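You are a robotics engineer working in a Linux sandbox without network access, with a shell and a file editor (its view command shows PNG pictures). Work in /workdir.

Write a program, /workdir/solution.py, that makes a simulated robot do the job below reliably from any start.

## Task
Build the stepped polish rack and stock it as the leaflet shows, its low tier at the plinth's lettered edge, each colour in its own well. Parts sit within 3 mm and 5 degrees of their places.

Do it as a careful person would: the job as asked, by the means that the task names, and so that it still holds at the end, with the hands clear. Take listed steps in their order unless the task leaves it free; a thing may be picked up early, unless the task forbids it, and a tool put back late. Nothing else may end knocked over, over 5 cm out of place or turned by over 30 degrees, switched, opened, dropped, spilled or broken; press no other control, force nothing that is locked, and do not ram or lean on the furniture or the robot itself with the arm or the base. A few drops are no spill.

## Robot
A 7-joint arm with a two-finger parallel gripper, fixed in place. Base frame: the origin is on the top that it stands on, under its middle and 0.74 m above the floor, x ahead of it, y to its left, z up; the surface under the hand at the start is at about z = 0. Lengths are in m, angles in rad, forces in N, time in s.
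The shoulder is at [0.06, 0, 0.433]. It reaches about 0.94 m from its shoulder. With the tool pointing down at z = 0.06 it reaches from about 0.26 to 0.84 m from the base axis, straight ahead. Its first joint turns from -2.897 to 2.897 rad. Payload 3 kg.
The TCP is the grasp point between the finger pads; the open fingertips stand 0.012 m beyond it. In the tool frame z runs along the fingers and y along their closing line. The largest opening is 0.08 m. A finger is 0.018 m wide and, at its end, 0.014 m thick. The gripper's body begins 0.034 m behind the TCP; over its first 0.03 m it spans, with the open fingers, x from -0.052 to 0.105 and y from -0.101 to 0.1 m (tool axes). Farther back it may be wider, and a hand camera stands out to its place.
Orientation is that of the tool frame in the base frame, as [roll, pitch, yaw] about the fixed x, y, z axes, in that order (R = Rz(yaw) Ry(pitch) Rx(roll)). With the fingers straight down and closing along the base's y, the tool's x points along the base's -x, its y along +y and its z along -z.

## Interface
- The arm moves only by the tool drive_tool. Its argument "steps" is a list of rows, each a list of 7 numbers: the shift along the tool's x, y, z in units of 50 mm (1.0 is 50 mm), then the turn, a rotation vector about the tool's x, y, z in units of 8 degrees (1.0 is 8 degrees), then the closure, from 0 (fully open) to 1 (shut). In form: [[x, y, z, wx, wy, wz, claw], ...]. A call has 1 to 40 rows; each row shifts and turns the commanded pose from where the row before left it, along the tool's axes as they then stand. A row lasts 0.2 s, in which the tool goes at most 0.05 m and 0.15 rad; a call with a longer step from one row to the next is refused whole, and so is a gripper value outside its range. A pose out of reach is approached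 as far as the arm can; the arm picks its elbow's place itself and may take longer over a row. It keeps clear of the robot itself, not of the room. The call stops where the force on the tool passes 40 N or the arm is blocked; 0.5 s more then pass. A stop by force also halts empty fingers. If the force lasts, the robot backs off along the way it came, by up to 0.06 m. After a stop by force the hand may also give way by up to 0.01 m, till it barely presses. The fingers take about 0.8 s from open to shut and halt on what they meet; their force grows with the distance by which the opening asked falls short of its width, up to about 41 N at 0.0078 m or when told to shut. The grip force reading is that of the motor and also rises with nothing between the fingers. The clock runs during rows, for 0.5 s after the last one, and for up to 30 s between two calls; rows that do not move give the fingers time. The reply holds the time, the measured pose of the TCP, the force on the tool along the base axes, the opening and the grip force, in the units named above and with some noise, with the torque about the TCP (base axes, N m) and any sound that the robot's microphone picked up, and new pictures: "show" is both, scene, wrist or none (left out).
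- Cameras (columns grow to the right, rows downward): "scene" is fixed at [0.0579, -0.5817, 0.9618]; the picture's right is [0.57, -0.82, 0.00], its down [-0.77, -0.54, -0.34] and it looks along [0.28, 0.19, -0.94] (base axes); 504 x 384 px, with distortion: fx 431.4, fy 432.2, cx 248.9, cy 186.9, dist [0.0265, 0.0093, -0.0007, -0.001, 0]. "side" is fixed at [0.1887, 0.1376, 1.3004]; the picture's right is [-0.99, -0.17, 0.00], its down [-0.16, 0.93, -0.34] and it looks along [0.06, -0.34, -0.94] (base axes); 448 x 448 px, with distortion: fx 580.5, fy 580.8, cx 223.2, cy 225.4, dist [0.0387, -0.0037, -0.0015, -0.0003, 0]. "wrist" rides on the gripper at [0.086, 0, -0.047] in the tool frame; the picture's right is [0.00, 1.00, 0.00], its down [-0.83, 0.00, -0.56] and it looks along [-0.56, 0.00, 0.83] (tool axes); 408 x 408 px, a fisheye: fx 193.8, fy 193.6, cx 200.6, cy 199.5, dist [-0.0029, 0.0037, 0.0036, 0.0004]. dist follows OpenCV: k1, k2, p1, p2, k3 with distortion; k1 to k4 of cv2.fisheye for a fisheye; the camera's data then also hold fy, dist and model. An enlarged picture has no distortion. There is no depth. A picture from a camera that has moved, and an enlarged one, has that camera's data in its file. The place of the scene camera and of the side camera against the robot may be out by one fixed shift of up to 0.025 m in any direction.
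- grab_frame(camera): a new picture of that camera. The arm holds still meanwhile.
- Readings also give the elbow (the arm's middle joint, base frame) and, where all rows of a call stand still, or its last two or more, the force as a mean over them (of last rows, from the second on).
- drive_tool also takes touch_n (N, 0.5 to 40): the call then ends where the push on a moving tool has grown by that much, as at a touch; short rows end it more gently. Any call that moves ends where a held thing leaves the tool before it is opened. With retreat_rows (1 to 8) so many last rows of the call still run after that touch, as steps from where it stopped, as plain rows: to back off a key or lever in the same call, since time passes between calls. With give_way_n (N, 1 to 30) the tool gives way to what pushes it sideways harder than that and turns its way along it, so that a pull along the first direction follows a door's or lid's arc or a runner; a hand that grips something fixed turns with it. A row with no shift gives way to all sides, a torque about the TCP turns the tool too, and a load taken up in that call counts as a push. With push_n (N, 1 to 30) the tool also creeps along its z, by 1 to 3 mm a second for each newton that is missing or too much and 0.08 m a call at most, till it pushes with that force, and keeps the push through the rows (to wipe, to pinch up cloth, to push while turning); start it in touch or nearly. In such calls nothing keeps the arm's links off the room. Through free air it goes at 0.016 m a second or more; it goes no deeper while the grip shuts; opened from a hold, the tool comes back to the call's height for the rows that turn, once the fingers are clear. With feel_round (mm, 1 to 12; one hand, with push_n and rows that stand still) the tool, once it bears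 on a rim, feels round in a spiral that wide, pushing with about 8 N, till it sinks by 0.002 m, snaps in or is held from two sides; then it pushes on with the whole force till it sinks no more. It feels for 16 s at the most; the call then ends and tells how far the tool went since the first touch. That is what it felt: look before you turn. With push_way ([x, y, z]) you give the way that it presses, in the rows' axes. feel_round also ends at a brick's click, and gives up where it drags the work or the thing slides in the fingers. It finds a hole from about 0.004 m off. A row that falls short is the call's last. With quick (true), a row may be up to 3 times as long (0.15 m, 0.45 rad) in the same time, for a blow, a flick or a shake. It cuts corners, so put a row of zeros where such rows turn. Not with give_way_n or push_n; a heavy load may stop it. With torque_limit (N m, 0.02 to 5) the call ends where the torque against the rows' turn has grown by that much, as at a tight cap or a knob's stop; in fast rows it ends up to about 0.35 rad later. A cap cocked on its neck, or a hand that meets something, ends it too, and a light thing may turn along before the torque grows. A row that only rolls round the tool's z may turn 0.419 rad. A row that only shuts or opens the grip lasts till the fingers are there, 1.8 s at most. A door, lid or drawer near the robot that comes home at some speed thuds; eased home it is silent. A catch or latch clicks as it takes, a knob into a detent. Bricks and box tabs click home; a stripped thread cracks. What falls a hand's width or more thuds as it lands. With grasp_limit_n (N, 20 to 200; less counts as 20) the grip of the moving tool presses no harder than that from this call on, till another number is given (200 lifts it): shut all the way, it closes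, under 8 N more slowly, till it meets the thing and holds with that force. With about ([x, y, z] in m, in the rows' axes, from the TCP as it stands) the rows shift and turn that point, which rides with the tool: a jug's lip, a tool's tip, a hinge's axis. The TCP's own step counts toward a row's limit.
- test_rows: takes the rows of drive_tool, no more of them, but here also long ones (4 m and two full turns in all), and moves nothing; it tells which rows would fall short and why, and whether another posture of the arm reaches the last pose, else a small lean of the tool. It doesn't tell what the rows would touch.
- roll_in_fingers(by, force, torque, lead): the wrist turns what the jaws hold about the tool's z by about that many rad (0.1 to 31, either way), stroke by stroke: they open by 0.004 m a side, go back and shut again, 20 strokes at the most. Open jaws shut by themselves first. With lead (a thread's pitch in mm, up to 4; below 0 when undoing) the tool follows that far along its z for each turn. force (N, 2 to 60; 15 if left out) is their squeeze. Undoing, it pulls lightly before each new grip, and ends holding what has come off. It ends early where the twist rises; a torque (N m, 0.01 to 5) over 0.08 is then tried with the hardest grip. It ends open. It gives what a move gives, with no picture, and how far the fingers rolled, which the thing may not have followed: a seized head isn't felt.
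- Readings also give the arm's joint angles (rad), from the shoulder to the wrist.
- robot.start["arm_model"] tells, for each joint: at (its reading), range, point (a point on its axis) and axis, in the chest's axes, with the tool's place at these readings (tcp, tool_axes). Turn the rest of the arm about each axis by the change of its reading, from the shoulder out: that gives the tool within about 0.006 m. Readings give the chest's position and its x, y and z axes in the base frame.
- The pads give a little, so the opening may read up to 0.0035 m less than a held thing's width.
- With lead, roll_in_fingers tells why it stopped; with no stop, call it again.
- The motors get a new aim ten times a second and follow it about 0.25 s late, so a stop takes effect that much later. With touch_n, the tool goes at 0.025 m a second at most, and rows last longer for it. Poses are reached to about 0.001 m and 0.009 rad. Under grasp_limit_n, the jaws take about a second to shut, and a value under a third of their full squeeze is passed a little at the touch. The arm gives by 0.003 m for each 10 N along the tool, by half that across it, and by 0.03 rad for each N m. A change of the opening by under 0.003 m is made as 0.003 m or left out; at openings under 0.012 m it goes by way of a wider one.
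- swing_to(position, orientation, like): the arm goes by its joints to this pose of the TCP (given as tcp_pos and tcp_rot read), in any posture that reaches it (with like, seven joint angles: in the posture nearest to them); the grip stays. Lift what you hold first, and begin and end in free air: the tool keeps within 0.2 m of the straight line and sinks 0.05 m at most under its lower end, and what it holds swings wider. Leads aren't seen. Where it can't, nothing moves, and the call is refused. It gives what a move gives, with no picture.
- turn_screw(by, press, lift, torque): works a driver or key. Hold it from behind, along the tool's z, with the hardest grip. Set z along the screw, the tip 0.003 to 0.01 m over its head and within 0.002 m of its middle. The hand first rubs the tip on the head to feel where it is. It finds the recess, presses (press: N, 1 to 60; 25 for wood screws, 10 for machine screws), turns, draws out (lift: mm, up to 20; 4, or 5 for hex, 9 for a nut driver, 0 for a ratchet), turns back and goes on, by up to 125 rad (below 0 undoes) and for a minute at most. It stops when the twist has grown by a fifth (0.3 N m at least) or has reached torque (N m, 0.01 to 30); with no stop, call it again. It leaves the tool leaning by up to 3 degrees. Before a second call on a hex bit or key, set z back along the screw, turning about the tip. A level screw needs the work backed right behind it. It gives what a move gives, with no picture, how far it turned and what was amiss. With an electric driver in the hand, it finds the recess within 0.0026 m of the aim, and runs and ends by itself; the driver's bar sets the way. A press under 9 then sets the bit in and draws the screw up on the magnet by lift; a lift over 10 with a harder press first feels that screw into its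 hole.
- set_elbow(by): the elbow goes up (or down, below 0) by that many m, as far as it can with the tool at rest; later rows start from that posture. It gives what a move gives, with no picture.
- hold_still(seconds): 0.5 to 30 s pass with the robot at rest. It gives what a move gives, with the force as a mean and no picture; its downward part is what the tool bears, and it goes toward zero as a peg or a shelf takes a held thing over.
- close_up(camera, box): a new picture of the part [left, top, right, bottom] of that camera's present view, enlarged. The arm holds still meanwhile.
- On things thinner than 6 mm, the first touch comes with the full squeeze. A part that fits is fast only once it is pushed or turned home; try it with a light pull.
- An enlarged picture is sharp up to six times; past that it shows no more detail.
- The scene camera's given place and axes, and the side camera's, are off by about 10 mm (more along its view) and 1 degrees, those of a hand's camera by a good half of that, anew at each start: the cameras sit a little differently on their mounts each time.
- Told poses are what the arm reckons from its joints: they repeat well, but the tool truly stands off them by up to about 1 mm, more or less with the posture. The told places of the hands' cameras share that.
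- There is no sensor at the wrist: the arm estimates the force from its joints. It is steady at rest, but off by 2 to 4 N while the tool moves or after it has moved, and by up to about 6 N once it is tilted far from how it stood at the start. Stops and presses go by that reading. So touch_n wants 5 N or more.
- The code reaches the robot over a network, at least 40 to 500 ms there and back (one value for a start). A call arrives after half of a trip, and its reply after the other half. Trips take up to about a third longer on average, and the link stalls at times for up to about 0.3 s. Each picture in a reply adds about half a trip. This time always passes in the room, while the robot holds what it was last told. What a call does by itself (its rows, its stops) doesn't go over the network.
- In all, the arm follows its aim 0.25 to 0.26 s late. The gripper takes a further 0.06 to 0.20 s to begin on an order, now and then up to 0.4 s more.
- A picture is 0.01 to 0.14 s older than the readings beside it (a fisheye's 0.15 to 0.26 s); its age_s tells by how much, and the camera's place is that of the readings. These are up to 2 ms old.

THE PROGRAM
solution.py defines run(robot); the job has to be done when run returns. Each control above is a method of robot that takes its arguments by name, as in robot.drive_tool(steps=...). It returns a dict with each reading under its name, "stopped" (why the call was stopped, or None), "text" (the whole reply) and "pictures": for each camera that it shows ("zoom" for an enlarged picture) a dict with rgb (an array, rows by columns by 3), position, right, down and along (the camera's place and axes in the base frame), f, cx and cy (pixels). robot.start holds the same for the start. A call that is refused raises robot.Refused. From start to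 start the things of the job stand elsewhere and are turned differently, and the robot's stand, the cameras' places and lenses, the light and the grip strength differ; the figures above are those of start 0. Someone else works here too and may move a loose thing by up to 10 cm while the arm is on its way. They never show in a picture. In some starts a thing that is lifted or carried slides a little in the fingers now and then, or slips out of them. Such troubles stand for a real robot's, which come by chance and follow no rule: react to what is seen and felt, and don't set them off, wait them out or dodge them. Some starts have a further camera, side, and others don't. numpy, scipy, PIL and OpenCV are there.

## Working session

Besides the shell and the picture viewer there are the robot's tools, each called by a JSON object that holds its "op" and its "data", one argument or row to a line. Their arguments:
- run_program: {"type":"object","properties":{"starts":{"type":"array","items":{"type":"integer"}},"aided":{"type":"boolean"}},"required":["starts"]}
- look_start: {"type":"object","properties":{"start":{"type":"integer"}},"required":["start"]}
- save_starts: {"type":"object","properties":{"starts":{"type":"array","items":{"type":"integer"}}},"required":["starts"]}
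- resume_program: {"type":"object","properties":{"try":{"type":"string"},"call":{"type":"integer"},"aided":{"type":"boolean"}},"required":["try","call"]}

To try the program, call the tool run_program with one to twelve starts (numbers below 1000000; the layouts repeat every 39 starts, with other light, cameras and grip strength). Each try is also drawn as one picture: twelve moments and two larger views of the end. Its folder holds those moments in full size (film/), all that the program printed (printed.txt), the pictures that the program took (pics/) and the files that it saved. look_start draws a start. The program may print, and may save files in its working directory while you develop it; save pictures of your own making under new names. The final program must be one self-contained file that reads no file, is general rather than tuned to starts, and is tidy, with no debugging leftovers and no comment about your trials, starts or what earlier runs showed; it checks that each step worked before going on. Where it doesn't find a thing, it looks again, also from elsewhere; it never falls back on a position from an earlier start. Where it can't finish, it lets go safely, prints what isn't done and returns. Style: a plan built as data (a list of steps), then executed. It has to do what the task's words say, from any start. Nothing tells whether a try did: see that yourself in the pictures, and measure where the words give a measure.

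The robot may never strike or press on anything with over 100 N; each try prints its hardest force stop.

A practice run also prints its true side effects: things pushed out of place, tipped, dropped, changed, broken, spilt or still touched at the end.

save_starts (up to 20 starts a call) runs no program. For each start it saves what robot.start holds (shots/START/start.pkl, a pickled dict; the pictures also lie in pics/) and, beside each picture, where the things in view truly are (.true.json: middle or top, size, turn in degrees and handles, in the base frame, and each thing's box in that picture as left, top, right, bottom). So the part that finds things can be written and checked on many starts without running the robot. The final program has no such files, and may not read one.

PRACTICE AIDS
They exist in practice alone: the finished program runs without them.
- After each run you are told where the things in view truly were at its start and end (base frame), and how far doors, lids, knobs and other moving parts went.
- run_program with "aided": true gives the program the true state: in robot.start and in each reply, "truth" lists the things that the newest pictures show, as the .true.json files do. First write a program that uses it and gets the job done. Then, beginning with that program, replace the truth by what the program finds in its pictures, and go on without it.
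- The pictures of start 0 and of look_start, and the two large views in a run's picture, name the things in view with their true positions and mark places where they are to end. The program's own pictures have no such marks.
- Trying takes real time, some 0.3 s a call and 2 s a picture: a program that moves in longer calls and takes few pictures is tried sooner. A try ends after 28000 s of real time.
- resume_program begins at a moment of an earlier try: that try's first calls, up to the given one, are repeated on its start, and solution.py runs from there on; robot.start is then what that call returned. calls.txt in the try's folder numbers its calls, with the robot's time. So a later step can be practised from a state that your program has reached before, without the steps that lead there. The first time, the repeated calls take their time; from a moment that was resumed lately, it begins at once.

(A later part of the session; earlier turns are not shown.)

```bash
cd /workdir && cat src/a_geometry.py src/b_shapes.py
```

```text
import contextlib
import copy
import itertools
import math
from dataclasses import dataclass, field, replace

import cv2
import numpy as np
from scipy import ndimage
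from scipy.spatial.transform import Rotation

MM = 0.001
DEG = math.pi / 180
EX, EY, EZ = np.eye(3)


# ---------------------------------------------------------------- rigid poses

def shift(x=0.0, y=0.0, z=0.0):
    pose = np.eye(4)
    pose[:3, 3] = x, y, z
    return pose


def turn(rotvec):
    pose = np.eye(4)
    pose[:3, :3] = cv2.Rodrigues(np.asarray(rotvec, float))[0]
    return pose


def level(x, y, z, yaw):
    return shift(x, y, z) @ turn(EZ * yaw)


def inverse(pose):
    out = np.eye(4)
    out[:3, :3] = pose[:3, :3].T
    out[:3, 3] = -pose[:3, :3].T @ pose[:3, 3]
    return out


def carry(pose, points):
    return np.asarray(points, float) @ pose[:3, :3].T + pose[:3, 3]


def nudge(six):
    """The small motion made of a shift and a rotation vector."""
    return shift(*six[:3]) @ turn(six[3:])


def offset(pose, other):
    """Shift and rotation vector that lead from pose to other, in the axes of pose."""
    step = inverse(pose) @ other
    return np.r_[step[:3, 3], Rotation.from_matrix(step[:3, :3]).as_rotvec()]


def gap(pose, other):
    six = offset(pose, other)
    return np.linalg.norm(six[:3]), np.linalg.norm(six[3:])


def yaw_of(pose):
    return math.atan2(pose[1, 0], pose[0, 0])


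def unit(vectors):
    return vectors / (np.linalg.norm(vectors, axis=-1, keepdims=True) + 1e-12)


def dot(a, b):
    return np.sum(a * b, axis=-1)


def heading(angle):
    return np.array([math.cos(angle), math.sin(angle), 0.0])


def wrap(angle):
    return (angle + math.pi) % (2 * math.pi) - math.pi


def box(x, y, z):
    """A box given by its three ranges, as its low and its high corner."""
    return np.sort(np.array([x, y, z], float).T, axis=0)


class Solids:
    """Boxes, each with its own pose."""

    def __init__(self, groups):
        frames = [pose @ shift(*b.mean(0)) for pose, boxes in groups for b in boxes]
        self.frames = np.array(frames).reshape(-1, 4, 4)
        self.halves = np.array([(b[1] - b[0]) / 2 for _, boxes in groups for b in boxes]).reshape(-1, 3)

    def underside(self, pose):
        frames = pose @ self.frames
        return (frames[:, 2, 3] - dot(np.abs(frames[:, 2, :3]), self.halves)).min()

    def gap_to_balls(self, balls):
        """For each row of balls, the least gap to any box."""
        local = np.einsum("mij,nkmi->nkmj", self.frames[:, :3, :3], balls[:, :, None, :3] - self.frames[:, :3, 3])
        beyond = np.abs(local) - self.halves
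        gaps = np.linalg.norm(np.maximum(beyond, 0), axis=3) + np.minimum(beyond.max(3), 0)
        return (gaps - balls[:, :, None, 3]).min((1, 2), initial=1.0)

    def gap_to(self, others, pose, ample=0.05):
        """The least gap, by separating axes and at most ample, to other boxes carried by pose."""
        theirs = pose @ others.frames
        apart = theirs[None, :, :3, 3] - self.frames[:, None, :3, 3]
        beyond = np.abs(np.einsum("mij,mni->mnj", self.frames[:, :3, :3], apart)) - self.halves[:, None]
        mine, other = np.nonzero(beyond.max(2) - np.linalg.norm(others.halves, axis=1) < ample)
        a, b = self.frames[mine, :3, :3].transpose(0, 2, 1), theirs[other, :3, :3].transpose(0, 2, 1)
        axes = unit(np.concatenate([a, b, np.cross(a[:, :, None], b[:, None]).reshape(-1, 9, 3)], 1))
        extent = (np.abs(axes @ a.transpose(0, 2, 1)) @ self.halves[mine, :, None]
                  + np.abs(axes @ b.transpose(0, 2, 1)) @ others.halves[other, :, None])[..., 0]
        gaps = np.where(dot(axes, axes) > 0.5, np.abs(dot(axes, apart[mine, other, None])) - extent, -1.0)
        return gaps.max(1).min(initial=ample)


# ---------------------------------------------------------------- the parts

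class Shape:
    """A thing in its own axes: boxes that enclose it, boxes that block the view, the edges it is known by, the ways
    it usually rests, those it may lie flat after a fall, those it may lean on other things, its holder, and the
    form of it that is fitted from close by. After a fall it is sought by its clue, about which it has these settings."""

    def __init__(self, name, solids, screens=None):
        self.name = name
        self.solids = solids
        self.screens = solids if screens is None else screens
        self.body = Solids([(np.eye(4), solids)])
        self.samples = np.zeros((0, 17))
        self.patches = []
        self.rests, self.falls, self.leans, self.holder, self.close = [np.eye(4)], [], [], None, self
        self.clue, self.settings = self, [np.eye(4)]
        self.corners = np.array([corner for solid in solids for corner in itertools.product(*solid.T)])
        self.middle = (self.corners.min(0) + self.corners.max(0)) / 2

    def underside(self, pose):
        return carry(pose, self.corners)[:, 2].min()

    def lowered(self, pose, floor=0.0):
        """The pose moved up or down till the shape just touches a floor."""
        return shift(z=floor - self.underside(pose)) @ pose

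    def include(self, other, place):
        """Takes in the edges of another shape that stands at a place."""
        self.samples = np.vstack([self.samples, other.samples + np.r_[place, np.zeros(14)]])

    def patch(self, points, tone, weight):
        """Points that show this tone, or with a weight below zero, that lie beside the thing and don't."""
        self.patches += [(np.array(point, float), tone, weight / len(points)) for point in points]

    def _add(self, points, tangents, outward=0.0, bright=0.0, radius=0.0, weight=1.0, flank=0.0, tinted=0.0, arc=0.0):
        rows = np.zeros((len(points), 17))
        rows[:, 0:3], rows[:, 3:6], rows[:, 6:9], rows[:, 9:12] = points, tangents, outward, bright
        rows[:, 12:16], rows[:, 16] = (radius, weight, flank, tinted), arc
        self.samples = np.vstack([self.samples, rows])

    def line(self, start, end, spacing=2.5 * MM, **kind):
        start, end = np.array(start, float), np.array(end, float)
        count = max(2, round(np.linalg.norm(end - start) / spacing))
        shares = (np.arange(count)[:, None] + 0.5) / count
        self._add(start + shares * (end - start), unit(end - start), **kind)

    def rectangle(self, x, y, z, brighter=0.0, spacing=2.5 * MM, weight=1.0):
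        """A level rectangle that is brighter inside (1), outside (-1) or either (0)."""
        for side, sign in ((0, 1), (1, -1)):
            self.line((x[0], y[side], z), (x[1], y[side], z), spacing, bright=EY * sign * brighter, weight=weight)
            self.line((x[side], y[0], z), (x[side], y[1], z), spacing, bright=EX * sign * brighter, weight=weight)

    def ring(self, centre, radius, count, brighter=0.0, outer=False, **kind):
        """A level circle; of an outer one, only the half towards the eye shows."""
        spokes = circle(1, 0, count)
        self._add(np.array(centre) + radius * spokes, np.cross(EZ, spokes), outer * spokes, -brighter * spokes, **kind)

    def knob(self, centre, direction, radius, count, limit, **kind):
        """The outline of something round that points in a direction; it counts unless the sight runs more than limit that way."""
        self._add([centre] * count, 0.0, direction, radius=radius, flank=limit, arc=np.linspace(-0.7, 0.7, count), **kind)

    def tube(self, start, end, radius, spacing=2.5 * MM, **kind):
        """The two outlines of a cylinder."""
        for flank in (1.0, -1.0):
            self.line(start, end, spacing, radius=radius, flank=flank, **kind)

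    def bevel(self, start, end, face, other, radius, **kind):
        """An eased edge between two faces with these normals."""
        corner = np.array(face, float) + other
        self.line(start - radius * corner, end - radius * corner, outward=unit(corner), radius=radius, **kind)

    def edges(self, eye):
        """Points, tangents, brighter sides, weights and tint flags of the edges as seen from eye."""
        rows = self.samples
        centres, tangents, outward = rows[:, 0:3], rows[:, 3:6], rows[:, 6:9]
        radius, weight, flank, arc = rows[:, 12:13], rows[:, 13], rows[:, 14:15], rows[:, 16:17]
        sight, knob = unit(centres - eye), ~tangents.any(1, keepdims=True)
        crown = unit(np.cross(sight, outward))
        tangents = np.where(knob, crown * np.cos(arc) + np.cross(sight, crown) * np.sin(arc), tangents)
        sideways = unit(np.cross(tangents, sight))
        facing = dot(sideways, outward)[:, None]
        crease = (flank == 0) & (radius > 0) & (np.abs(facing) < math.sqrt(0.5))
        normal = np.where(crease, outward, sideways * np.where(knob | (flank == 0), np.sign(facing), flank))
        away = dot(sight, outward)[:, None]
        weight = weight * np.where(crease, 0.15, np.where(knob, (away > -0.2) & (away < flank), (radius > 0) | (away <= 0)))[:, 0]
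        return centres + radius * normal, tangents, rows[:, 9:12], weight, rows[:, 15] > 0


# The kit's measures. Each part has its origin in the middle of its foot, x along the rack and y towards its back.
PLINTH_X, PLINTH_Y, PLINTH_TOP = 106 * MM, 86 * MM, 19 * MM
SIDE_X, SLOT_X, SLOT_Y, SLOT_DEPTH = 85 * MM, 5.5 * MM, 75.5 * MM, 12 * MM
SIDE_HALF, STEP_RUN, STEP_TOPS = 5 * MM, 50 * MM, (34 * MM, 69 * MM, 104 * MM)
PIN_RADIUS, PIN_HEIGHT = 3 * MM, 12 * MM
TIER_X, TIER_Y, TIER_TOP = 100 * MM, 23.5 * MM, 15 * MM
LEG_X, LEG_Y, LEG_DEPTH = 70 * MM, -16 * MM, 11.5 * MM
WELL_X, WELL_Y, WELL_RADIUS, WELL_DEPTH = 47 * MM, 4 * MM, 14.6 * MM, 11 * MM
BAR_HEIGHT, BAR_RADIUS, BEND = 34.5 * MM, 2.4 * MM, 5 * MM
BOTTLE_RADIUS, CAP_RADIUS, CAP_FOOT, CAP_TOP = 14 * MM, 7.5 * MM, 37 * MM, 68.3 * MM
TRAY_FLOOR = 8 * MM
LEAFLET_HALF, LEAFLET_LENGTH, LEAFLET_SLOPE = 0.21, 0.31, 60 * DEG
ROLLS = [turn(EX * roll * DEG) for roll in range(0, 360, 15)]


def slab(x, y, z):
    return box((-x, x), (-y, y), z)


def circle(radius, z, count):
    return np.array([radius * heading(2 * math.pi * k / count) + z * EZ for k in range(count)])


def brass_clue(along, beyond):
    """Bits of brass at these places along x, with none beside them or at the places beyond."""
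    shape = Shape("clue", [slab(max(along), MM, (-MM, MM))])
    shape.patch([x * EX for x in along], "glint", 1.0)
    shape.patch([(x, y, 0) for x in along for y in (-0.011, 0.011)], "glint", -0.6)
    shape.patch([x * EX for x in beyond], "glint", -0.3)
    shape.leans = [turn(EY * slope * DEG) for slope in range(0, 78, 6)]
    return shape


def plinth_shape():
    shape = Shape("plinth", [slab(PLINTH_X, PLINTH_Y, (0, PLINTH_TOP))])
    shape.rectangle((-PLINTH_X, PLINTH_X), (-PLINTH_Y, PLINTH_Y), PLINTH_TOP, weight=0.5)
    for x in (-SIDE_X, SIDE_X):
        shape.rectangle((x - SLOT_X, x + SLOT_X), (-SLOT_Y, SLOT_Y), PLINTH_TOP, brighter=-1)
    return shape


def pin_foot(step):
    return np.array([0, (step - 1) * STEP_RUN, STEP_TOPS[step]])


def side_shape():
    back, eased = 1.5 * STEP_RUN, 0.7 * MM
    boards = [box((-SIDE_HALF, SIDE_HALF), ((k - 1.5) * STEP_RUN, back), (0, top)) for k, top in enumerate(STEP_TOPS)]
    pins = [slab(PIN_RADIUS, PIN_RADIUS, (0, PIN_HEIGHT)) + pin_foot(k) for k in range(3)]
    shape = Shape("side", boards + pins, boards)
    corners = [(-back, 0.012, -EY)]
    for k, top in enumerate(STEP_TOPS):
        corners += [((k - 1.5) * STEP_RUN, top, EZ), ((k - 0.5) * STEP_RUN, top, -EY if k < 2 else EY)]
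        shape.tube(pin_foot(k) + EZ * MM, pin_foot(k) + EZ * 10 * MM, PIN_RADIUS, spacing=1.5 * MM, tinted=1)
        nose = np.array([0, (k - 1.5) * STEP_RUN, top])
        shape.bevel(nose - 4 * MM * EX, nose + 4 * MM * EX, EZ, -EY, eased, spacing=1.5 * MM)
    corners.append((back, 0.004, EY))
    for (y0, z0, face), (y1, z1, _) in zip(corners, corners[1:]):
        for sign in (1, -1):
            start, end = np.array([[sign * SIDE_HALF, y0, z0], [sign * SIDE_HALF, y1, z1]])
            trim = 2 * MM * unit(end - start)
            shape.bevel(start + trim, end - trim, sign * EX, face, eased)
    for sign in (1, -1):
        start, end = np.array([[sign * SIDE_HALF, y, 0] for y in (0.002 - back, back - 0.002)])
        shape.bevel(start, end, sign * EX, -EZ, eased, spacing=4 * MM, weight=0.6)
    crest = np.array([0, back, STEP_TOPS[2]])
    shape.bevel(crest - 4 * MM * EX, crest + 4 * MM * EX, EZ, EY, eased, spacing=1.5 * MM)
    shape.patch([pin_foot(k) + y * EY for k in range(3) for y in (-0.017, 0.017)], "wood", 0.4)
    shape.patch([(0, y, 0.01) for y in (-0.068, -0.05, 0.05, 0.068)], "wood", 0.3)
    shape.patch([(x, y, 0.01) for x in (-0.014, 0.014) for y in (-0.085, -0.06, 0.085)], "wood", -0.4)
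    shape.falls = [shape.lowered(turn(EY * angle * DEG)) for angle in (90, -90)]
    rise = pin_foot(2) - pin_foot(1)
    pin_row = level(*pin_foot(1) + PIN_HEIGHT / 2 * EZ, math.pi / 2) @ turn(-EY * math.atan2(rise[2], rise[1]))
    shape.clue = brass_clue(np.array([-1, 0, 1]) * np.linalg.norm(rise), (-0.045, -0.018, 0.018, 0.045))
    shape.settings = [turn(EZ * end) @ roll @ inverse(pin_row) for end in (0, math.pi) for roll in ROLLS]
    shape.holder = Shape("jaws", [slab(0.01, 0.05, (0, 0.015))])
    return shape


def tier_shape():
    shape = Shape("tier", [slab(TIER_X, TIER_Y, (0, TIER_TOP))])
    shape.rectangle((-TIER_X, TIER_X), (-TIER_Y, TIER_Y), TIER_TOP, brighter=1)
    for sign in (1, -1):
        shape.ring((sign * SIDE_X, 0, TIER_TOP), 3.5 * MM, 16, brighter=-1)
        shape.ring((sign * LEG_X, LEG_Y, TIER_TOP), 2.9 * MM, 16, brighter=-1)
    for x in (-WELL_X, 0, WELL_X):
        shape.ring((x, WELL_Y, TIER_TOP), WELL_RADIUS, 32, brighter=-1)
    shape.rectangle((-TIER_X, TIER_X), (-TIER_Y, TIER_Y), 0, spacing=4 * MM, weight=0.3)
    for x in (-SIDE_X, SIDE_X):
        shape.ring((x, 0, 0), 3.5 * MM, 16, brighter=-1, weight=0.3)
    shape.falls = [shape.lowered(turn(EX * angle * DEG)) for angle in (180, 90, -90)]
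    shape.leans = [turn(EY * slope * DEG) @ roll for slope in range(0, 55, 9) for roll in ROLLS[::2]]
    shape.settings = [np.eye(4), turn(EZ * math.pi)] + [shift(z=TIER_TOP) @ turn(axis * math.pi) for axis in (EX, EY)]
    return shape


def rail_shape(tubes=1.0):
    """Seen along its plane a rail is told by its ends alone, so from close by its tubes weigh little."""
    bar = slab(LEG_X + BAR_RADIUS, BAR_RADIUS, (BAR_HEIGHT - BAR_RADIUS, BAR_HEIGHT + BAR_RADIUS))
    legs = [slab(BAR_RADIUS, BAR_RADIUS, (0, BAR_HEIGHT)) + x * EX for x in (-LEG_X, LEG_X)]
    core = 0.9 * BAR_RADIUS
    cores = [slab(LEG_X - BEND, core, (BAR_HEIGHT - core, BAR_HEIGHT + core))]
    cores += [slab(core, core, (3 * MM, BAR_HEIGHT - BEND)) + x * EX for x in (-LEG_X, LEG_X)]
    shape = Shape("rail", [bar] + legs, cores)
    shape.tube((7 * MM - LEG_X, 0, BAR_HEIGHT), (LEG_X - 7 * MM, 0, BAR_HEIGHT), BAR_RADIUS, tinted=1, weight=tubes)
    for x in (-LEG_X, LEG_X):
        shape.tube((x, 0, 12 * MM), (x, 0, 28 * MM), BAR_RADIUS, spacing=1.5 * MM, tinted=1, weight=tubes)
        shape.tube((x, 0, 2 * MM), (x, 0, 12 * MM), BAR_RADIUS, spacing=1.5 * MM, tinted=1, weight=0.7 * tubes)
        shape.knob((x, 0, MM), -EZ, BAR_RADIUS, 8, 1.1, tinted=1)
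        for angle in np.arange(5, 90, 20) * DEG:
            spoke = np.array([np.sign(x) * math.cos(angle), 0, math.sin(angle)])
            shape.knob((x - np.sign(x) * BEND, 0, BAR_HEIGHT - BEND) + BEND * spoke, spoke, BAR_RADIUS, 5, 0.2, tinted=1, weight=1.5)
    along = np.linspace(4 * MM - LEG_X, LEG_X - 4 * MM, 12)
    shape.patch([(x, 0, BAR_HEIGHT) for x in along], "brass", 1.0)
    shape.patch([(x, y, BAR_HEIGHT) for x in along[1::2] for y in (-0.009, 0.009)], "brass", -1.0)
    for reach, weight in ((-2 * MM, 0.2), (7 * MM, -0.2)):
        shape.patch([(sign * (LEG_X + reach), 0, BAR_HEIGHT) for sign in (1, -1)], "brass", weight)
    shape.clue = brass_clue(np.linspace(2 * MM - LEG_X, LEG_X - 2 * MM, 16), (-LEG_X - 0.008, LEG_X + 0.008))
    shape.settings = [roll @ shift(z=-BAR_HEIGHT) for roll in ROLLS]
    shape.holder = Shape("bushings", [slab(0.0075, 0.0075, (0, 0.012)) + x * EX for x in (-LEG_X, LEG_X)])
    for x in (-LEG_X, LEG_X):
        shape.holder.ring((x, 0, 0.0124), 2.9 * MM, 16, brighter=-1)
        shape.holder.ring((x, 0, 0.0124), 7.7 * MM, 24, weight=0.3)
    return shape


def bottle_shape():
    def boxes(x, y, shoulder):
        return [slab(x * BOTTLE_RADIUS, y * BOTTLE_RADIUS, (0, shoulder)), slab(x * CAP_RADIUS, y * CAP_RADIUS, (CAP_FOOT, CAP_TOP))]

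    cores = [core for x, y in ((0.72, 0.72), (0.94, 0.4), (0.4, 0.94)) for core in boxes(x, y, 0.032)]
    shape = Shape("bottle", boxes(0.95, 0.95, CAP_FOOT), cores)
    shape.tube((0, 0, 4 * MM), (0, 0, 30 * MM), BOTTLE_RADIUS + 0.1 * MM, spacing=1.5 * MM)
    shape.tube((0, 0, CAP_FOOT + 2 * MM), (0, 0, CAP_TOP - 2 * MM), CAP_RADIUS, spacing=1.5 * MM)
    shape.ring((0, 0, CAP_TOP), 6 * MM, 24)
    shape.ring((0, 0, CAP_FOOT), CAP_RADIUS, 32, outer=True)
    shape.ring((0, 0, 34.7 * MM), 12.5 * MM, 32, outer=True, weight=0.5)
    shape.ring((0, 0, 1.6 * MM), BOTTLE_RADIUS, 40, outer=True)
    shape.patch(np.vstack([circle(0.010, 0.01, 6), circle(0.010, 0.03, 6)]), "polish", 1.0)
    shape.patch(np.vstack([circle(0.022, 0.01, 8), circle(0.022, 0.03, 8)]), "polish", -1.0)
    shape.patch(np.vstack([circle(0.005, 0.05, 4), circle(0.005, 0.058, 4)]), "white", 0.25)
    shape.corners = np.vstack([circle(BOTTLE_RADIUS, 0, 24), circle(BOTTLE_RADIUS, 0.031, 24), circle(CAP_RADIUS, CAP_TOP, 24)])
    shape.rests.append(shape.lowered(turn(EX * 90 * DEG)))
    shape.leans = [turn(EX * roll * DEG) for roll in range(0, 181, 18)]
    return shape


def leaflet_shape():
    half, length = LEAFLET_HALF, LEAFLET_LENGTH
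    shape = Shape("leaflet", [box((-half, half), (0, length), (-0.01, 0))])
    shape.line((-half, 0, 0), (half, 0, 0), 4 * MM, bright=EY)
    for sign in (1, -1):
        shape.line((sign * half, 0, 0), (sign * half, 0.6 * length, 0), 6 * MM, bright=-sign * EX)
    across = np.linspace(0.008 - half, half - 0.008, 8)
    shape.patch([(x, y, 0) for x in across for y in (0.008, 0.12)], "white", 0.4)
    shape.patch([(x, -0.016, 0) for x in across] + [(x, 0.01, 0) for x in across[[0, -1]] * 1.12], "white", -0.4)
    shape.corners = shape.corners * (1, 1, 0)
    shape.rests = [turn(EX * LEAFLET_SLOPE)]
    return shape


PLINTH, SIDE, TIER, RAIL, BOTTLE = plinth_shape(), side_shape(), tier_shape(), rail_shape(), bottle_shape()
LEAFLET, RAIL.close = leaflet_shape(), rail_shape(0.1)
```

```bash
cd /workdir && cat src/c_vision.py src/g_plan.py
```

```text
# ---------------------------------------------------------------- pictures

MOUNT = shift(0.0858, 0, -0.0474) @ np.array(
    [[0, -0.8271, -0.5620, 0], [1, 0, 0, 0], [0, -0.5620, 0.8271, 0], [0, 0, 0, 1]])


def hand_outline(opening):
    """Boxes in the tool's axes that hide things from the hand camera."""
    boxes = [box((-0.04, 0.0185), (-0.11, 0.11), (-0.1, -0.034))]
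    for sign in (1, -1):
        inner = opening / 2 - 0.002
        boxes.append(box((-0.011, 0.011), (sign * inner, sign * (inner + 0.018)), (-0.012, 0.014)))
        boxes.append(box((-0.012, 0.012), (sign * (inner + 0.002), sign * (inner + 0.024)), (-0.022, -0.006)))
        boxes.append(box((-0.013, 0.013), (sign * (inner + 0.002), sign * (inner + 0.03)), (-0.05, -0.016)))
    return boxes


def clear_share(points, eye, boxes, slack=0.0):
    """What share of the way from eye to each point lies before any of the boxes."""
    boxes, way = np.array(boxes), points - eye
    way = np.where(np.abs(way) < 1e-9, 1e-9, way)[:, None]
    low, high = (boxes[:, 0] + slack - eye) / way, (boxes[:, 1] - slack - eye) / way
    enter, leave = np.minimum(low, high).max(2), np.maximum(low, high).min(2)
    return enter.min(1, initial=1.0, where=(enter < leave) & (leave > 0))


class View:
    """One picture of the hand camera; mount is the shared correction of that camera's told pose."""

    def __init__(self, picture, opening, mount):
        axes = np.array([picture["right"], picture["down"], picture["along"]], float).T
        left, _, right = np.linalg.svd(axes)
        self.told = shift(*picture["position"])
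        self.told[:3, :3] = left @ right
        self.tool = self.told @ inverse(MOUNT)
        self.mount = mount
        self.sag = np.eye(4)
        self.rgb = np.asarray(picture["rgb"])
        self.image = self.rgb.astype(np.float32)
        self.size = np.array(self.rgb.shape[1::-1])
        self.focal = np.array([picture["f"], picture.get("fy", picture["f"])], float)
        self.centre = np.array([picture["cx"], picture["cy"]], float) - 0.5
        self.bend = np.array(picture["dist"], float) if picture.get("model") == "fisheye" else None
        self.screens = [(self.tool, hand_outline(opening), 0.0)]
        self.open = np.ones(self.rgb.shape[:2], np.uint8)

    @property
    def pose(self):
        return self.told @ self.sag @ self.mount.pose

    def _spread(self, angle):
        return 1 + np.polyval(np.r_[self.bend[::-1], 0], angle ** 2)

    def pixels(self, points):
        local = carry(inverse(self.pose), points)
        if self.bend is None:
            flat = local[..., :2] / np.maximum(local[..., 2:], 1e-6)
        else:
            across = np.linalg.norm(local[..., :2], axis=-1, keepdims=True) + 1e-12
            angle = np.arctan2(across, local[..., 2:])
            flat = local[..., :2] / across * angle * self._spread(np.minimum(angle, 1.3))
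        return flat * self.focal + self.centre

    def rays(self, pixels):
        """Unit directions in the camera's axes."""
        flat = (np.asarray(pixels, float) - self.centre) / self.focal
        if self.bend is None:
            return unit(np.concatenate([flat, np.ones_like(flat[..., :1])], -1))
        spread = np.linalg.norm(flat, axis=-1, keepdims=True) + 1e-12
        angle = spread
        for _ in range(5):
            angle = spread / self._spread(angle)
        return np.concatenate([flat / spread * np.sin(angle), np.cos(angle)], -1)

    def framed(self, pixels, border=3):
        inside = ((pixels > border) & (pixels < self.size - 1 - border)).all(-1)
        if self.bend is not None:
            inside &= np.linalg.norm(pixels - self.centre, axis=-1) < 0.515 * self.size[0] - border
        return inside

    def clear(self, points, bodies=()):
        """What share of the way to each point lies before the hand and the bodies."""
        eye, shares = self.pose[:3, 3], 1.0
        for pose, boxes, slack in self.screens + [(b.pose, b.shape.screens, 0.5 * MM) for b in bodies]:
            back = inverse(pose)
            shares = np.minimum(shares, clear_share(carry(back, points), carry(back, eye), boxes, slack))
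        return shares

    def sees(self, points, bodies=()):
        """Which points show in the picture."""
        pixels = self.pixels(points)
        seen = self.framed(pixels)
        seen[seen] = self.open[tuple(pixels[seen, ::-1].round().astype(int).T)]
        seen[seen] = self.clear(points[seen], bodies) == 1
        return seen

    def screened(self, pose, shape):
        """The same view without what lies behind or just beside a part at a pose."""
        view = copy.copy(self)
        view.screens = self.screens + [(pose, shape.solids, -1.5 * MM)]
        return view

    def unexplained(self, bodies):
        """The same view without the edges and the round portions of known bodies."""
        view, eye = copy.copy(self), self.pose[:3, 3]
        view.open = self.open.copy()
        for body in bodies:
            points, tangents = body.shape.edges(carry(inverse(body.pose), eye))[:2]
            seen = self.sees(carry(body.pose, points), bodies)
            for along in (-0.8 * MM, 0, 0.8 * MM):
                centres = carry(body.pose, body.shape.samples[seen, :3] + along * tangents[seen])
                radii = (body.shape.samples[seen, 12] + 0.8 * MM) * self.focal[0] / np.linalg.norm(centres - eye, axis=1)
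                for pixel, radius in zip(self.pixels(centres).round().astype(int).tolist(), radii):
                    cv2.circle(view.open, pixel, max(1, round(radius)), 0, -1)
        return view

    def colours(self, pixels):
        flat = pixels.reshape(-1, 2).astype(np.float32)
        padded = np.resize(flat, (-(-len(flat) // 512), 512, 2))
        found = cv2.remap(self.image, padded, None, cv2.INTER_LINEAR, borderMode=cv2.BORDER_REPLICATE)
        return found.reshape(-1, 3)[:len(flat)].reshape(*pixels.shape[:-1], 3)


# ---------------------------------------------------------------- fitting edges

@dataclass(eq=False)
class Body:
    shape: Shape
    pose: np.ndarray
    colour: str = ""
    support: float = 0.0
    evidence: float = 0.0
    views: tuple = ()
    astray: bool = False
    lead: np.ndarray = None

    @property
    def place(self):
        return carry(self.pose, self.shape.middle)

    @property
    def merit(self):
        """How clearly the views speak for the body: its support above that of chance, weighed by the evidence."""
        return (self.support - 0.3) * math.sqrt(self.evidence)

    @property
    def lean(self):
        return math.acos(np.clip(self.pose[2, 2], -1, 1))

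    @property
    def holders(self):
        """The holder on its tray that a loose part of this kind stands in, if it is upright."""
        return [Body(self.shape.holder, self.pose)] if self.shape.holder and self.pose[2, 2] > 0.99 and not self.astray else []


@dataclass(eq=False)
class Freedom:
    """Bodies that move as one about a frame, and how far (six deviations in its axes) they may."""
    bodies: list
    frame: np.ndarray
    spread: np.ndarray
    moved: np.ndarray = field(default_factory=lambda: np.zeros(6))


def trace(view, body, scene, reach):
    """Looks for the body's edges within reach (m) of where they should be in the view."""
    eye = view.pose[:3, 3]
    points, tangents, bright, weight, tinted = body.shape.edges(carry(inverse(body.pose), eye))
    points, tangents, bright = carry(body.pose, points), tangents @ body.pose[:3, :3].T, bright @ body.pose[:3, :3].T
    sight = unit(points - eye)
    keep = view.sees(points, scene) & (np.abs(dot(sight, tangents)) < 0.985) & (weight > 0)
    if keep.sum() < 3:
        return None
    points, tangents, bright, weight, tinted, sight = (a[keep] for a in (points, tangents, bright, weight, tinted, sight))
    at = view.pixels(points)
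    along = unit(view.pixels(points + 0.1 * MM * tangents) - at)
    across = along[:, ::-1] * (1, -1)
    scale = np.abs(dot(view.pixels(points + 0.1 * MM * unit(np.cross(sight, tangents))) - at, across)) / (0.1 * MM)
    polarity = np.sign(dot(view.pixels(points + 0.1 * MM * bright) - at, across))
    window = np.clip(reach * scale, 1.5, 30)
    steps = np.arange(-math.ceil(window.max()) - 4, math.ceil(window.max()) + 4.1, 0.5)
    spots = at[:, None] + steps[:, None] * across[:, None]
    stride = np.clip(0.5 * MM * scale, 0.6, 2.5)[:, None, None] * along[:, None]
    profile = sum(view.colours(spots + k * stride) for k in (-1, 0, 1)) / 3
    slope = 2 * ndimage.gaussian_filter1d(profile, 1.8, axis=1, order=1, mode="nearest")
    middle = np.abs(steps) <= 3
    slope /= profile[:, middle].mean((1, 2))[:, None, None] + 15
    tint = np.linalg.norm(slope - slope.mean(2, keepdims=True), axis=2)
    light = slope.mean(2) * polarity[:, None]
    strength = np.where(polarity[:, None] != 0, light, np.hypot(slope.mean(2), 1.5 * tint))
    strength = np.where(tinted[:, None], np.hypot(0.25 * slope.mean(2), 2 * tint), strength)
    peaks = (strength >= np.roll(strength, 1, 1)) & (strength > np.roll(strength, -1, 1))
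    peaks &= (np.abs(steps) <= window[:, None]) & view.framed(spots, 1)
    merit = peaks * np.maximum(strength, 0) ** 0.7 * np.exp(-0.7 * (steps / window[:, None]) ** 2)
    rows, best = np.arange(len(points)), np.clip(merit.argmax(1), 1, len(steps) - 2)
    before, top, after = (strength[rows, best + k] for k in (-1, 0, 1))
    found = steps[best] + 0.25 * (before - after) / np.minimum(before - 2 * top + after, -1e-9)
    clear = np.clip((top - 0.012) / 0.05, 0, 1) * (merit.max(1) > 0)
    found = np.where(clear > 0, found, 0.0)
    planes = unit(np.cross(view.rays(at + found[:, None] * across) @ view.pose[:3, :3].T, tangents))
    return dict(points=points, planes=planes, miss=dot(planes, points - eye), scale=scale,
                weight=weight, clear=clear, at=at, found=at + found[:, None] * across, keep=keep)


def _lever(edges, frame):
    """How the misses change as the points make a small motion in the axes of frame."""
    moment = np.cross(edges["points"] - frame[:3, 3], edges["planes"])
    return np.c_[edges["planes"] @ frame[:3, :3], moment @ frame[:3, :3]]


def fit(freedoms, views, scene=(), reaches=(4, 2.5, 1.5, 1, 0.7), mount=None):
    """Moves the bodies till their edges lie on those in the views; with mount, calibrates the camera too."""
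    moving = [b for f in freedoms for b in f.bodies]
    scene = moving + [b for b in scene if b not in moving]
    stations = []
    if mount is not None:
        for view in views:
            if not any(gap(view.told, group[0].told)[0] < MM for group in stations):
                stations.append([v for v in views if gap(view.told, v.told)[0] < MM])
    size = 6 * (len(freedoms) + (len(stations) + 1 if mount is not None else 0))
    for reach in np.array(reaches) * MM:
        traced = [(i, b, v, trace(v, b, scene, reach)) for i, f in enumerate(freedoms) for b in f.bodies for v in views]
        traced = [t for t in traced if t[3] is not None]
        if not traced:
            break
        levers = []
        for i, _, view, edges in traced:
            lever = np.zeros((len(edges["miss"]), size))
            lever[:, 6 * i:6 * i + 6] = _lever(edges, freedoms[i].frame)
            if mount is not None:
                k = len(freedoms) + next(k for k, group in enumerate(stations) if view in group)
                lever[:, 6 * k:6 * k + 6] = lever[:, -6:] = -_lever(edges, view.pose)
            levers.append(lever)
        lever = np.vstack(levers)
        miss, scale, weight, clear = (np.concatenate([t[3][key] for t in traced]) for key in ("miss", "scale", "weight", "clear"))
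        noise = np.hypot(0.3 / scale, 0.06 * MM)
        spread, moved = [f.spread for f in freedoms], [f.moved for f in freedoms]
        if mount is not None:
            spread += [STATION_SPREAD] * len(stations) + [MOUNT_SPREAD]
            moved += [offset(np.eye(4), group[0].sag) for group in stations] + [offset(np.eye(4), mount.pose)]
        stiffness, moved = np.concatenate(spread) ** -2.0, np.concatenate(moved)
        step = np.zeros(size)
        for tolerance in (0.7, 0.45, 0.3, 0.2, 0.2):
            width = np.maximum(tolerance * reach, 1.5 * noise)
            trust = 0.15 * weight * clear / noise ** 2 / (1 + ((miss + lever @ step) / width) ** 2) ** 2
            weighted = lever.T * trust
            step = -np.linalg.solve(weighted @ lever + np.diag(stiffness), weighted @ miss + stiffness * moved)
        steps = step.reshape(-1, 6)
        for freedom, six in zip(freedoms, steps):
            motion = freedom.frame @ nudge(six) @ np.linalg.inv(freedom.frame)
            freedom.frame, freedom.moved = motion @ freedom.frame, freedom.moved + six
            for body in freedom.bodies:
                body.pose = motion @ body.pose
        if mount is not None:
            mount.pose = mount.pose @ nudge(steps[-1])
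            for group, six in zip(stations, steps[len(freedoms):]):
                for view in group:
                    view.sag = view.sag @ nudge(six)
    for body in moving:
        judge(body, views, scene)


def judge(body, views, scene):
    """Notes on the body how many edge samples should show, and the share of them that do."""
    hits = total = 0.0
    for view in views:
        edges = trace(view, body, scene, 1.5 * MM)
        if edges is not None:
            close = np.abs(edges["miss"]) < np.maximum(0.5 * MM, 0.7 / edges["scale"])
            hits += np.sum(edges["weight"] * close * (edges["clear"] > 0.15))
            total += np.sum(edges["weight"])
    body.support, body.evidence = hits / (total + 3), total


def spread(shifts, turns):
    """Six deviations from shifts in mm and turns in degrees."""
    return np.r_[np.broadcast_to(shifts, 3) * MM, np.broadcast_to(turns, 3) * DEG]


STATION_SPREAD = spread(0.4, 0.06)
MOUNT_SPREAD = spread((5, 5, 9), 0.6)


def wide(views):
    """The whole pictures among the views."""
    return [view for view in views if view.bend is not None]


# ---------------------------------------------------------------- ways to hold the parts

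@dataclass(eq=False)
class Grasp:
    """The tool's pose in a part's axes, the width it holds, the opening it comes with, what speaks against it, whether
    it is too rough to fit the part with, how far short it may be taken, and the pose that it settles into once the
    part is lifted, if that is another."""
    pose: np.ndarray
    width: float
    opening: float
    cost: float
    rough: bool = False
    spare: float = 4.5 * MM
    settles: np.ndarray = None

    @property
    def settled(self):
        return self if self.settles is None else replace(self, pose=self.settles, settles=None)


@dataclass(eq=False)
class Pinch:
    """Points by which a part can be pinched however it lies: the direction across the part there (along it if it is
    round), its width, and how far past such a point the fingertips should reach and have to."""
    points: list
    axis: np.ndarray
    width: float
    bites: tuple
    round: bool = False


@dataclass(eq=False)
class Kind:
    """How one kind of part is handled: its usual grasps, its pinches, the turns that leave it alike, the ways to set it
    down in groups that are each a move further from being fitted, how deep it goes in, where it waits over its seat,
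    its points that are worth a close look, how far (degrees) it tends to turn between the pads, and the leans at which
    it can stay in its seat."""
    shape: Shape
    grasps: list
    pinches: list
    twins: list
    stances: list
    depth: float
    hover: tuple
    marks: list
    play: tuple
    wobble: tuple = (0,)


def spins(count, *rests):
    return [turn(EZ * 2 * math.pi * k / count) @ rest for k in range(count) for rest in rests or [np.eye(4)]]


def leaning(place, azimuth, pitch=0, roll=0):
    return aim(place, azimuth * DEG, pitch * DEG, roll * DEG)


def downhill(tool):
    """The steepest way down in the plane of the pads."""
    return unit(tool[2, 1] * tool[:3, 1] - EZ)


def backed_off(tool, distance=0.032):
    """The tool drawn back as steeply as its pads allow, or along its fingers if these lean far."""
    onward = downhill(tool) if tool[:3, 2] @ downhill(tool) > math.cos(41 * DEG) else tool[:3, 2]
    return shift(*-distance * onward) @ tool


def biting(point, closing, pitch, bite):
    """The tool that closes along a direction and comes down on a point, with its lowest fingertips that far past it."""
    up = unit(EZ - closing[2] * closing)
    tool = np.eye(4)
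    tool[:3, :3] = np.c_[np.cross(up, closing), closing, -up] @ turn(EY * pitch * DEG)[:3, :3]
    tip = 0.012 * tool[:3, 2]
    return shift(*point - tip + (tip @ up - (carry(tool, fingertips(0)) @ up).min() - bite) * up) @ tool


def improvised(kind, pose):
    """Grasps made up for a part as it lies."""
    own, floor = Solids([(pose, kind.shape.solids)]), kind.shape.underside(pose) - 0.3 * MM
    for pinch in kind.pinches:
        axis, opening, (ample, least) = pose[:3, :3] @ pinch.axis, min(pinch.width + 0.011, WIDEST), np.array(pinch.bites) * MM
        bare = hand(opening)
        closings = [turn(axis * roll * DEG)[:3, :3] @ unit(np.cross(EZ, axis)) for roll in (0, 12, -12, 24, -24)] if pinch.round else [axis]
        closings = [sign * c for c in closings for sign in (1, -1) if abs(axis[2] if pinch.round else c[2]) < 0.7]
        for point, closing, pitch in itertools.product(carry(pose, pinch.points), closings, (0, 14, -14, 29, -28, -33, 37, 45)):
            lowest = carry(biting(point, closing, pitch, 0), fingertips(opening))[:, 2].min()
            deepest = min(ample, (lowest - floor) / math.sqrt(1 - closing[2] ** 2))
            for bite in np.arange(deepest, least, -max(1.5 * MM, (ample - least) / 3)):
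                tool = biting(point, closing, pitch, bite)
                lever = np.linalg.norm((point - carry(pose, kind.shape.middle))[:2])
                cost = 9 + (pitch / 30) ** 2 + 8 * closing[2] ** 2 + 20 * lever + 4 * ((ample - bite) / (ample - least)) ** 2
                if all(own.gap_to(bare, backed_off(tool, distance)) > 0.5 * MM for distance in (0, 0.008)):
                    yield Grasp(inverse(pose) @ tool, pinch.width, opening, cost, kind is not SIDES, bite - least)


def side_grasps():
    return [Grasp(leaning((0, 0.034, 0.088), azimuth, pitch), 2 * SIDE_HALF, 0.024, cost + (pitch / 25) ** 2)
            for azimuth, cost in ((-90, 0), (90, 1.5)) for pitch in (0, 10, -10, 20, -20, 30, -30)]


def tier_grasps():
    across = [Grasp(biting(x * MM * EX, closing, pitch, -MM), 2 * TIER_Y, 0.053, (x / 30) ** 2 + (pitch / 15) ** 2)
              for x in (0, 20, -20, 40, -40) for closing in (-EY, EY) for pitch in (0, 12, -12, 25)]
    by_wells = [Grasp(leaning((0, WELL_Y, TIER_TOP - (8.5 - abs(pitch) / 8) * MM), azimuth, pitch) @ shift(z=-0.012),
                      0.067, 0.076, 4 + (pitch / 30) ** 2, abs(pitch) > 10)
                for azimuth in (-90, 90) for pitch in (0, 8, -8, -15, -20, -25, -30)]
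    return across + by_wells


def rail_grasps():
    """A rail that is taken aslant turns nearly into line with the pads. The foot of its near leg shows well only if
    the camera looks at it from the side."""
    def pose(x, pitch, roll, reach):
        return leaning((x * MM, 0, BAR_HEIGHT), 0, pitch, roll) @ shift(z=-reach * MM)

    def cost(x, pitch, roll, reach):
        eye = carry(pose(x, pitch, 0, reach), MOUNT[:3, 3])
        steepness = max(0, 1 - math.atan2(eye[0] - LEG_X, eye[2]) / (24 * DEG))
        return (x / 30) ** 2 + min(6, 8 * steepness ** 2) + (pitch / 8) ** 2 + (roll / 5) ** 2 + ((reach + 3) / 4.5) ** 2

    return [Grasp(pose(x, pitch, roll, reach), 2 * BAR_RADIUS, 0.014, cost(x, pitch, roll, reach), spare=min(4.5, 9.5 - reach) * MM,
                  settles=pose(x, pitch, 1.5 * np.sign(roll), reach))
            for x in range(-30, 46, 15) for pitch in (0, 12, -12) for roll in (0, 5, -5, 10, -10) for reach in (-3, 0, 7.5)]


def bottle_grasps():
    return [Grasp(leaning((0, 0, 0.057), 0, pitch), 2 * CAP_RADIUS, 0.025, (pitch / 30) ** 2, pitch < -12) for pitch in (0, 15, -10, 30, -25)]


SIDES = Kind(
    SIDE, side_grasps(),
    [Pinch([(0, y * MM, z * MM) for y, z in ((45, 90), (0, 55), (-55, 20), (10, 14), (60, 40))], EX, 2 * SIDE_HALF, (14, 0)),
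     Pinch([(0, STEP_RUN, 0.085)], EY, STEP_RUN, (4.7, 0)),
     Pinch([(0, y, STEP_TOPS[1] / 2) for y in (0.014, -0.014)], EZ, STEP_TOPS[1], (4.7, 0)),
     Pinch([(0, -0.036, STEP_TOPS[0] / 2)], EZ, STEP_TOPS[0], (4.7, 0))],
    spins(1), [spins(4), spins(12, *SIDE.falls)], SLOT_DEPTH, (0.03, 0, 0.025), [pin_foot(0), pin_foot(1)], (0.03, 2.5, 0.1))
TIERS = Kind(
    TIER, tier_grasps(),
    [Pinch([(x * MM, 0, TIER_TOP / 2) for x in (0, 35, -35, 60, -60, 85, -85)], EY, 2 * TIER_Y, (6.5, -3)),
     Pinch([(x * MM, y * MM, TIER_TOP / 2) for x in (23, -23, 80, -80) for y in (10, -10)], EZ, TIER_TOP, (12, -2))],
    spins(1), [spins(2), spins(4, turn(EY * math.pi / 2), turn(-EY * math.pi / 2)), spins(2, *TIER.falls)],
    PIN_HEIGHT, (0, -0.01, 0.04), [(x, 0, TIER_TOP) for x in (-0.075, 0.075)], (0.5, 2.5, 0.5))
RAILS = Kind(
    RAIL, rail_grasps(),
    [Pinch([(x * MM, 0, BAR_HEIGHT) for x in (0, 25, -25, 45, -45)], EX, 2 * BAR_RADIUS, (9, 1.2), True),
     Pinch([(x, 0, z) for x in (-LEG_X, LEG_X) for z in (0.017, 0.019, 0.021)], EX, 2 * BAR_RADIUS, (7, 1.2))],
    spins(2), [RAIL.settings[:8] + RAIL.settings[-7:]], LEG_DEPTH, (0, 0.01, 0.022), [(x, 0, 0.028) for x in (-LEG_X, LEG_X)], (2.5, 0.7, 0.3), (0, -5, 5))
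BOTTLES = Kind(
    BOTTLE, bottle_grasps(),
    [Pinch([(0, 0, 0.05)], EZ, 2 * CAP_RADIUS, (12, 3), True), Pinch([(0, 0, 0.02)], EZ, 2 * BOTTLE_RADIUS, (10, 3), True)],
    spins(24), [spins(1), spins(12, BOTTLE.rests[1])], WELL_DEPTH, (0, 0, 0.038), [(0, 0, 0.03)], (0.3, 0.6, 0.3))


# ---------------------------------------------------------------- the plan

@dataclass(eq=False)
class Step:
    """A part to be fitted. Each mate names a host, a point of the host, and the point of the part that goes there."""
    name: str
    kind: Kind
    mates: list
    colour: str = ""

    @property
    def sort(self):
        return self.kind.shape, self.colour

    @property
    def hosts(self):
        return list(dict.fromkeys(host for host, _, _ in self.mates))

    @property
    def needs(self):
        """The steps that must be done first; among the bottles the order is free."""
        return [step.name for step in PLAN[:PLAN.index(self)] if step.kind is not BOTTLES]


TIER_NAMES = ["low tier", "middle tier", "top tier"]
SIDE_PLACES = {"left side": -SIDE_X, "right side": SIDE_X}
COLOURS = [["red", "orange", "yellow"], ["green", "teal", "blue"], ["purple", "pink", "black"]]

PLAN = (
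    [Step(name, SIDES, [("plinth", (x, y, PLINTH_TOP - SLOT_DEPTH), (0, y, 0)) for y in (-0.06, 0.06)])
     for name, x in SIDE_PLACES.items()]
    + [Step(tier, TIERS, [(side, pin_foot(k), (x, 0, 0)) for side, x in SIDE_PLACES.items()])
       for k, tier in enumerate(TIER_NAMES)]
    + [Step(f"rail of the {tier}", RAILS, [(tier, (x, LEG_Y, TIER_TOP - LEG_DEPTH), (x, 0, 0)) for x in (-LEG_X, LEG_X)])
       for tier in TIER_NAMES]
    + [Step(f"{colour} bottle", BOTTLES, [(tier, (x, WELL_Y, TIER_TOP - WELL_DEPTH), (0, 0, 0))], colour)
       for tier, row in zip(TIER_NAMES, COLOURS) for x, colour in zip((-WELL_X, 0, WELL_X), row)]
)

HOMES = {"plinth": np.zeros(3)}
for planned in PLAN:
    HOMES[planned.name] = np.mean([HOMES[host] + point - np.array(own) for host, point, own in planned.mates], 0)
```

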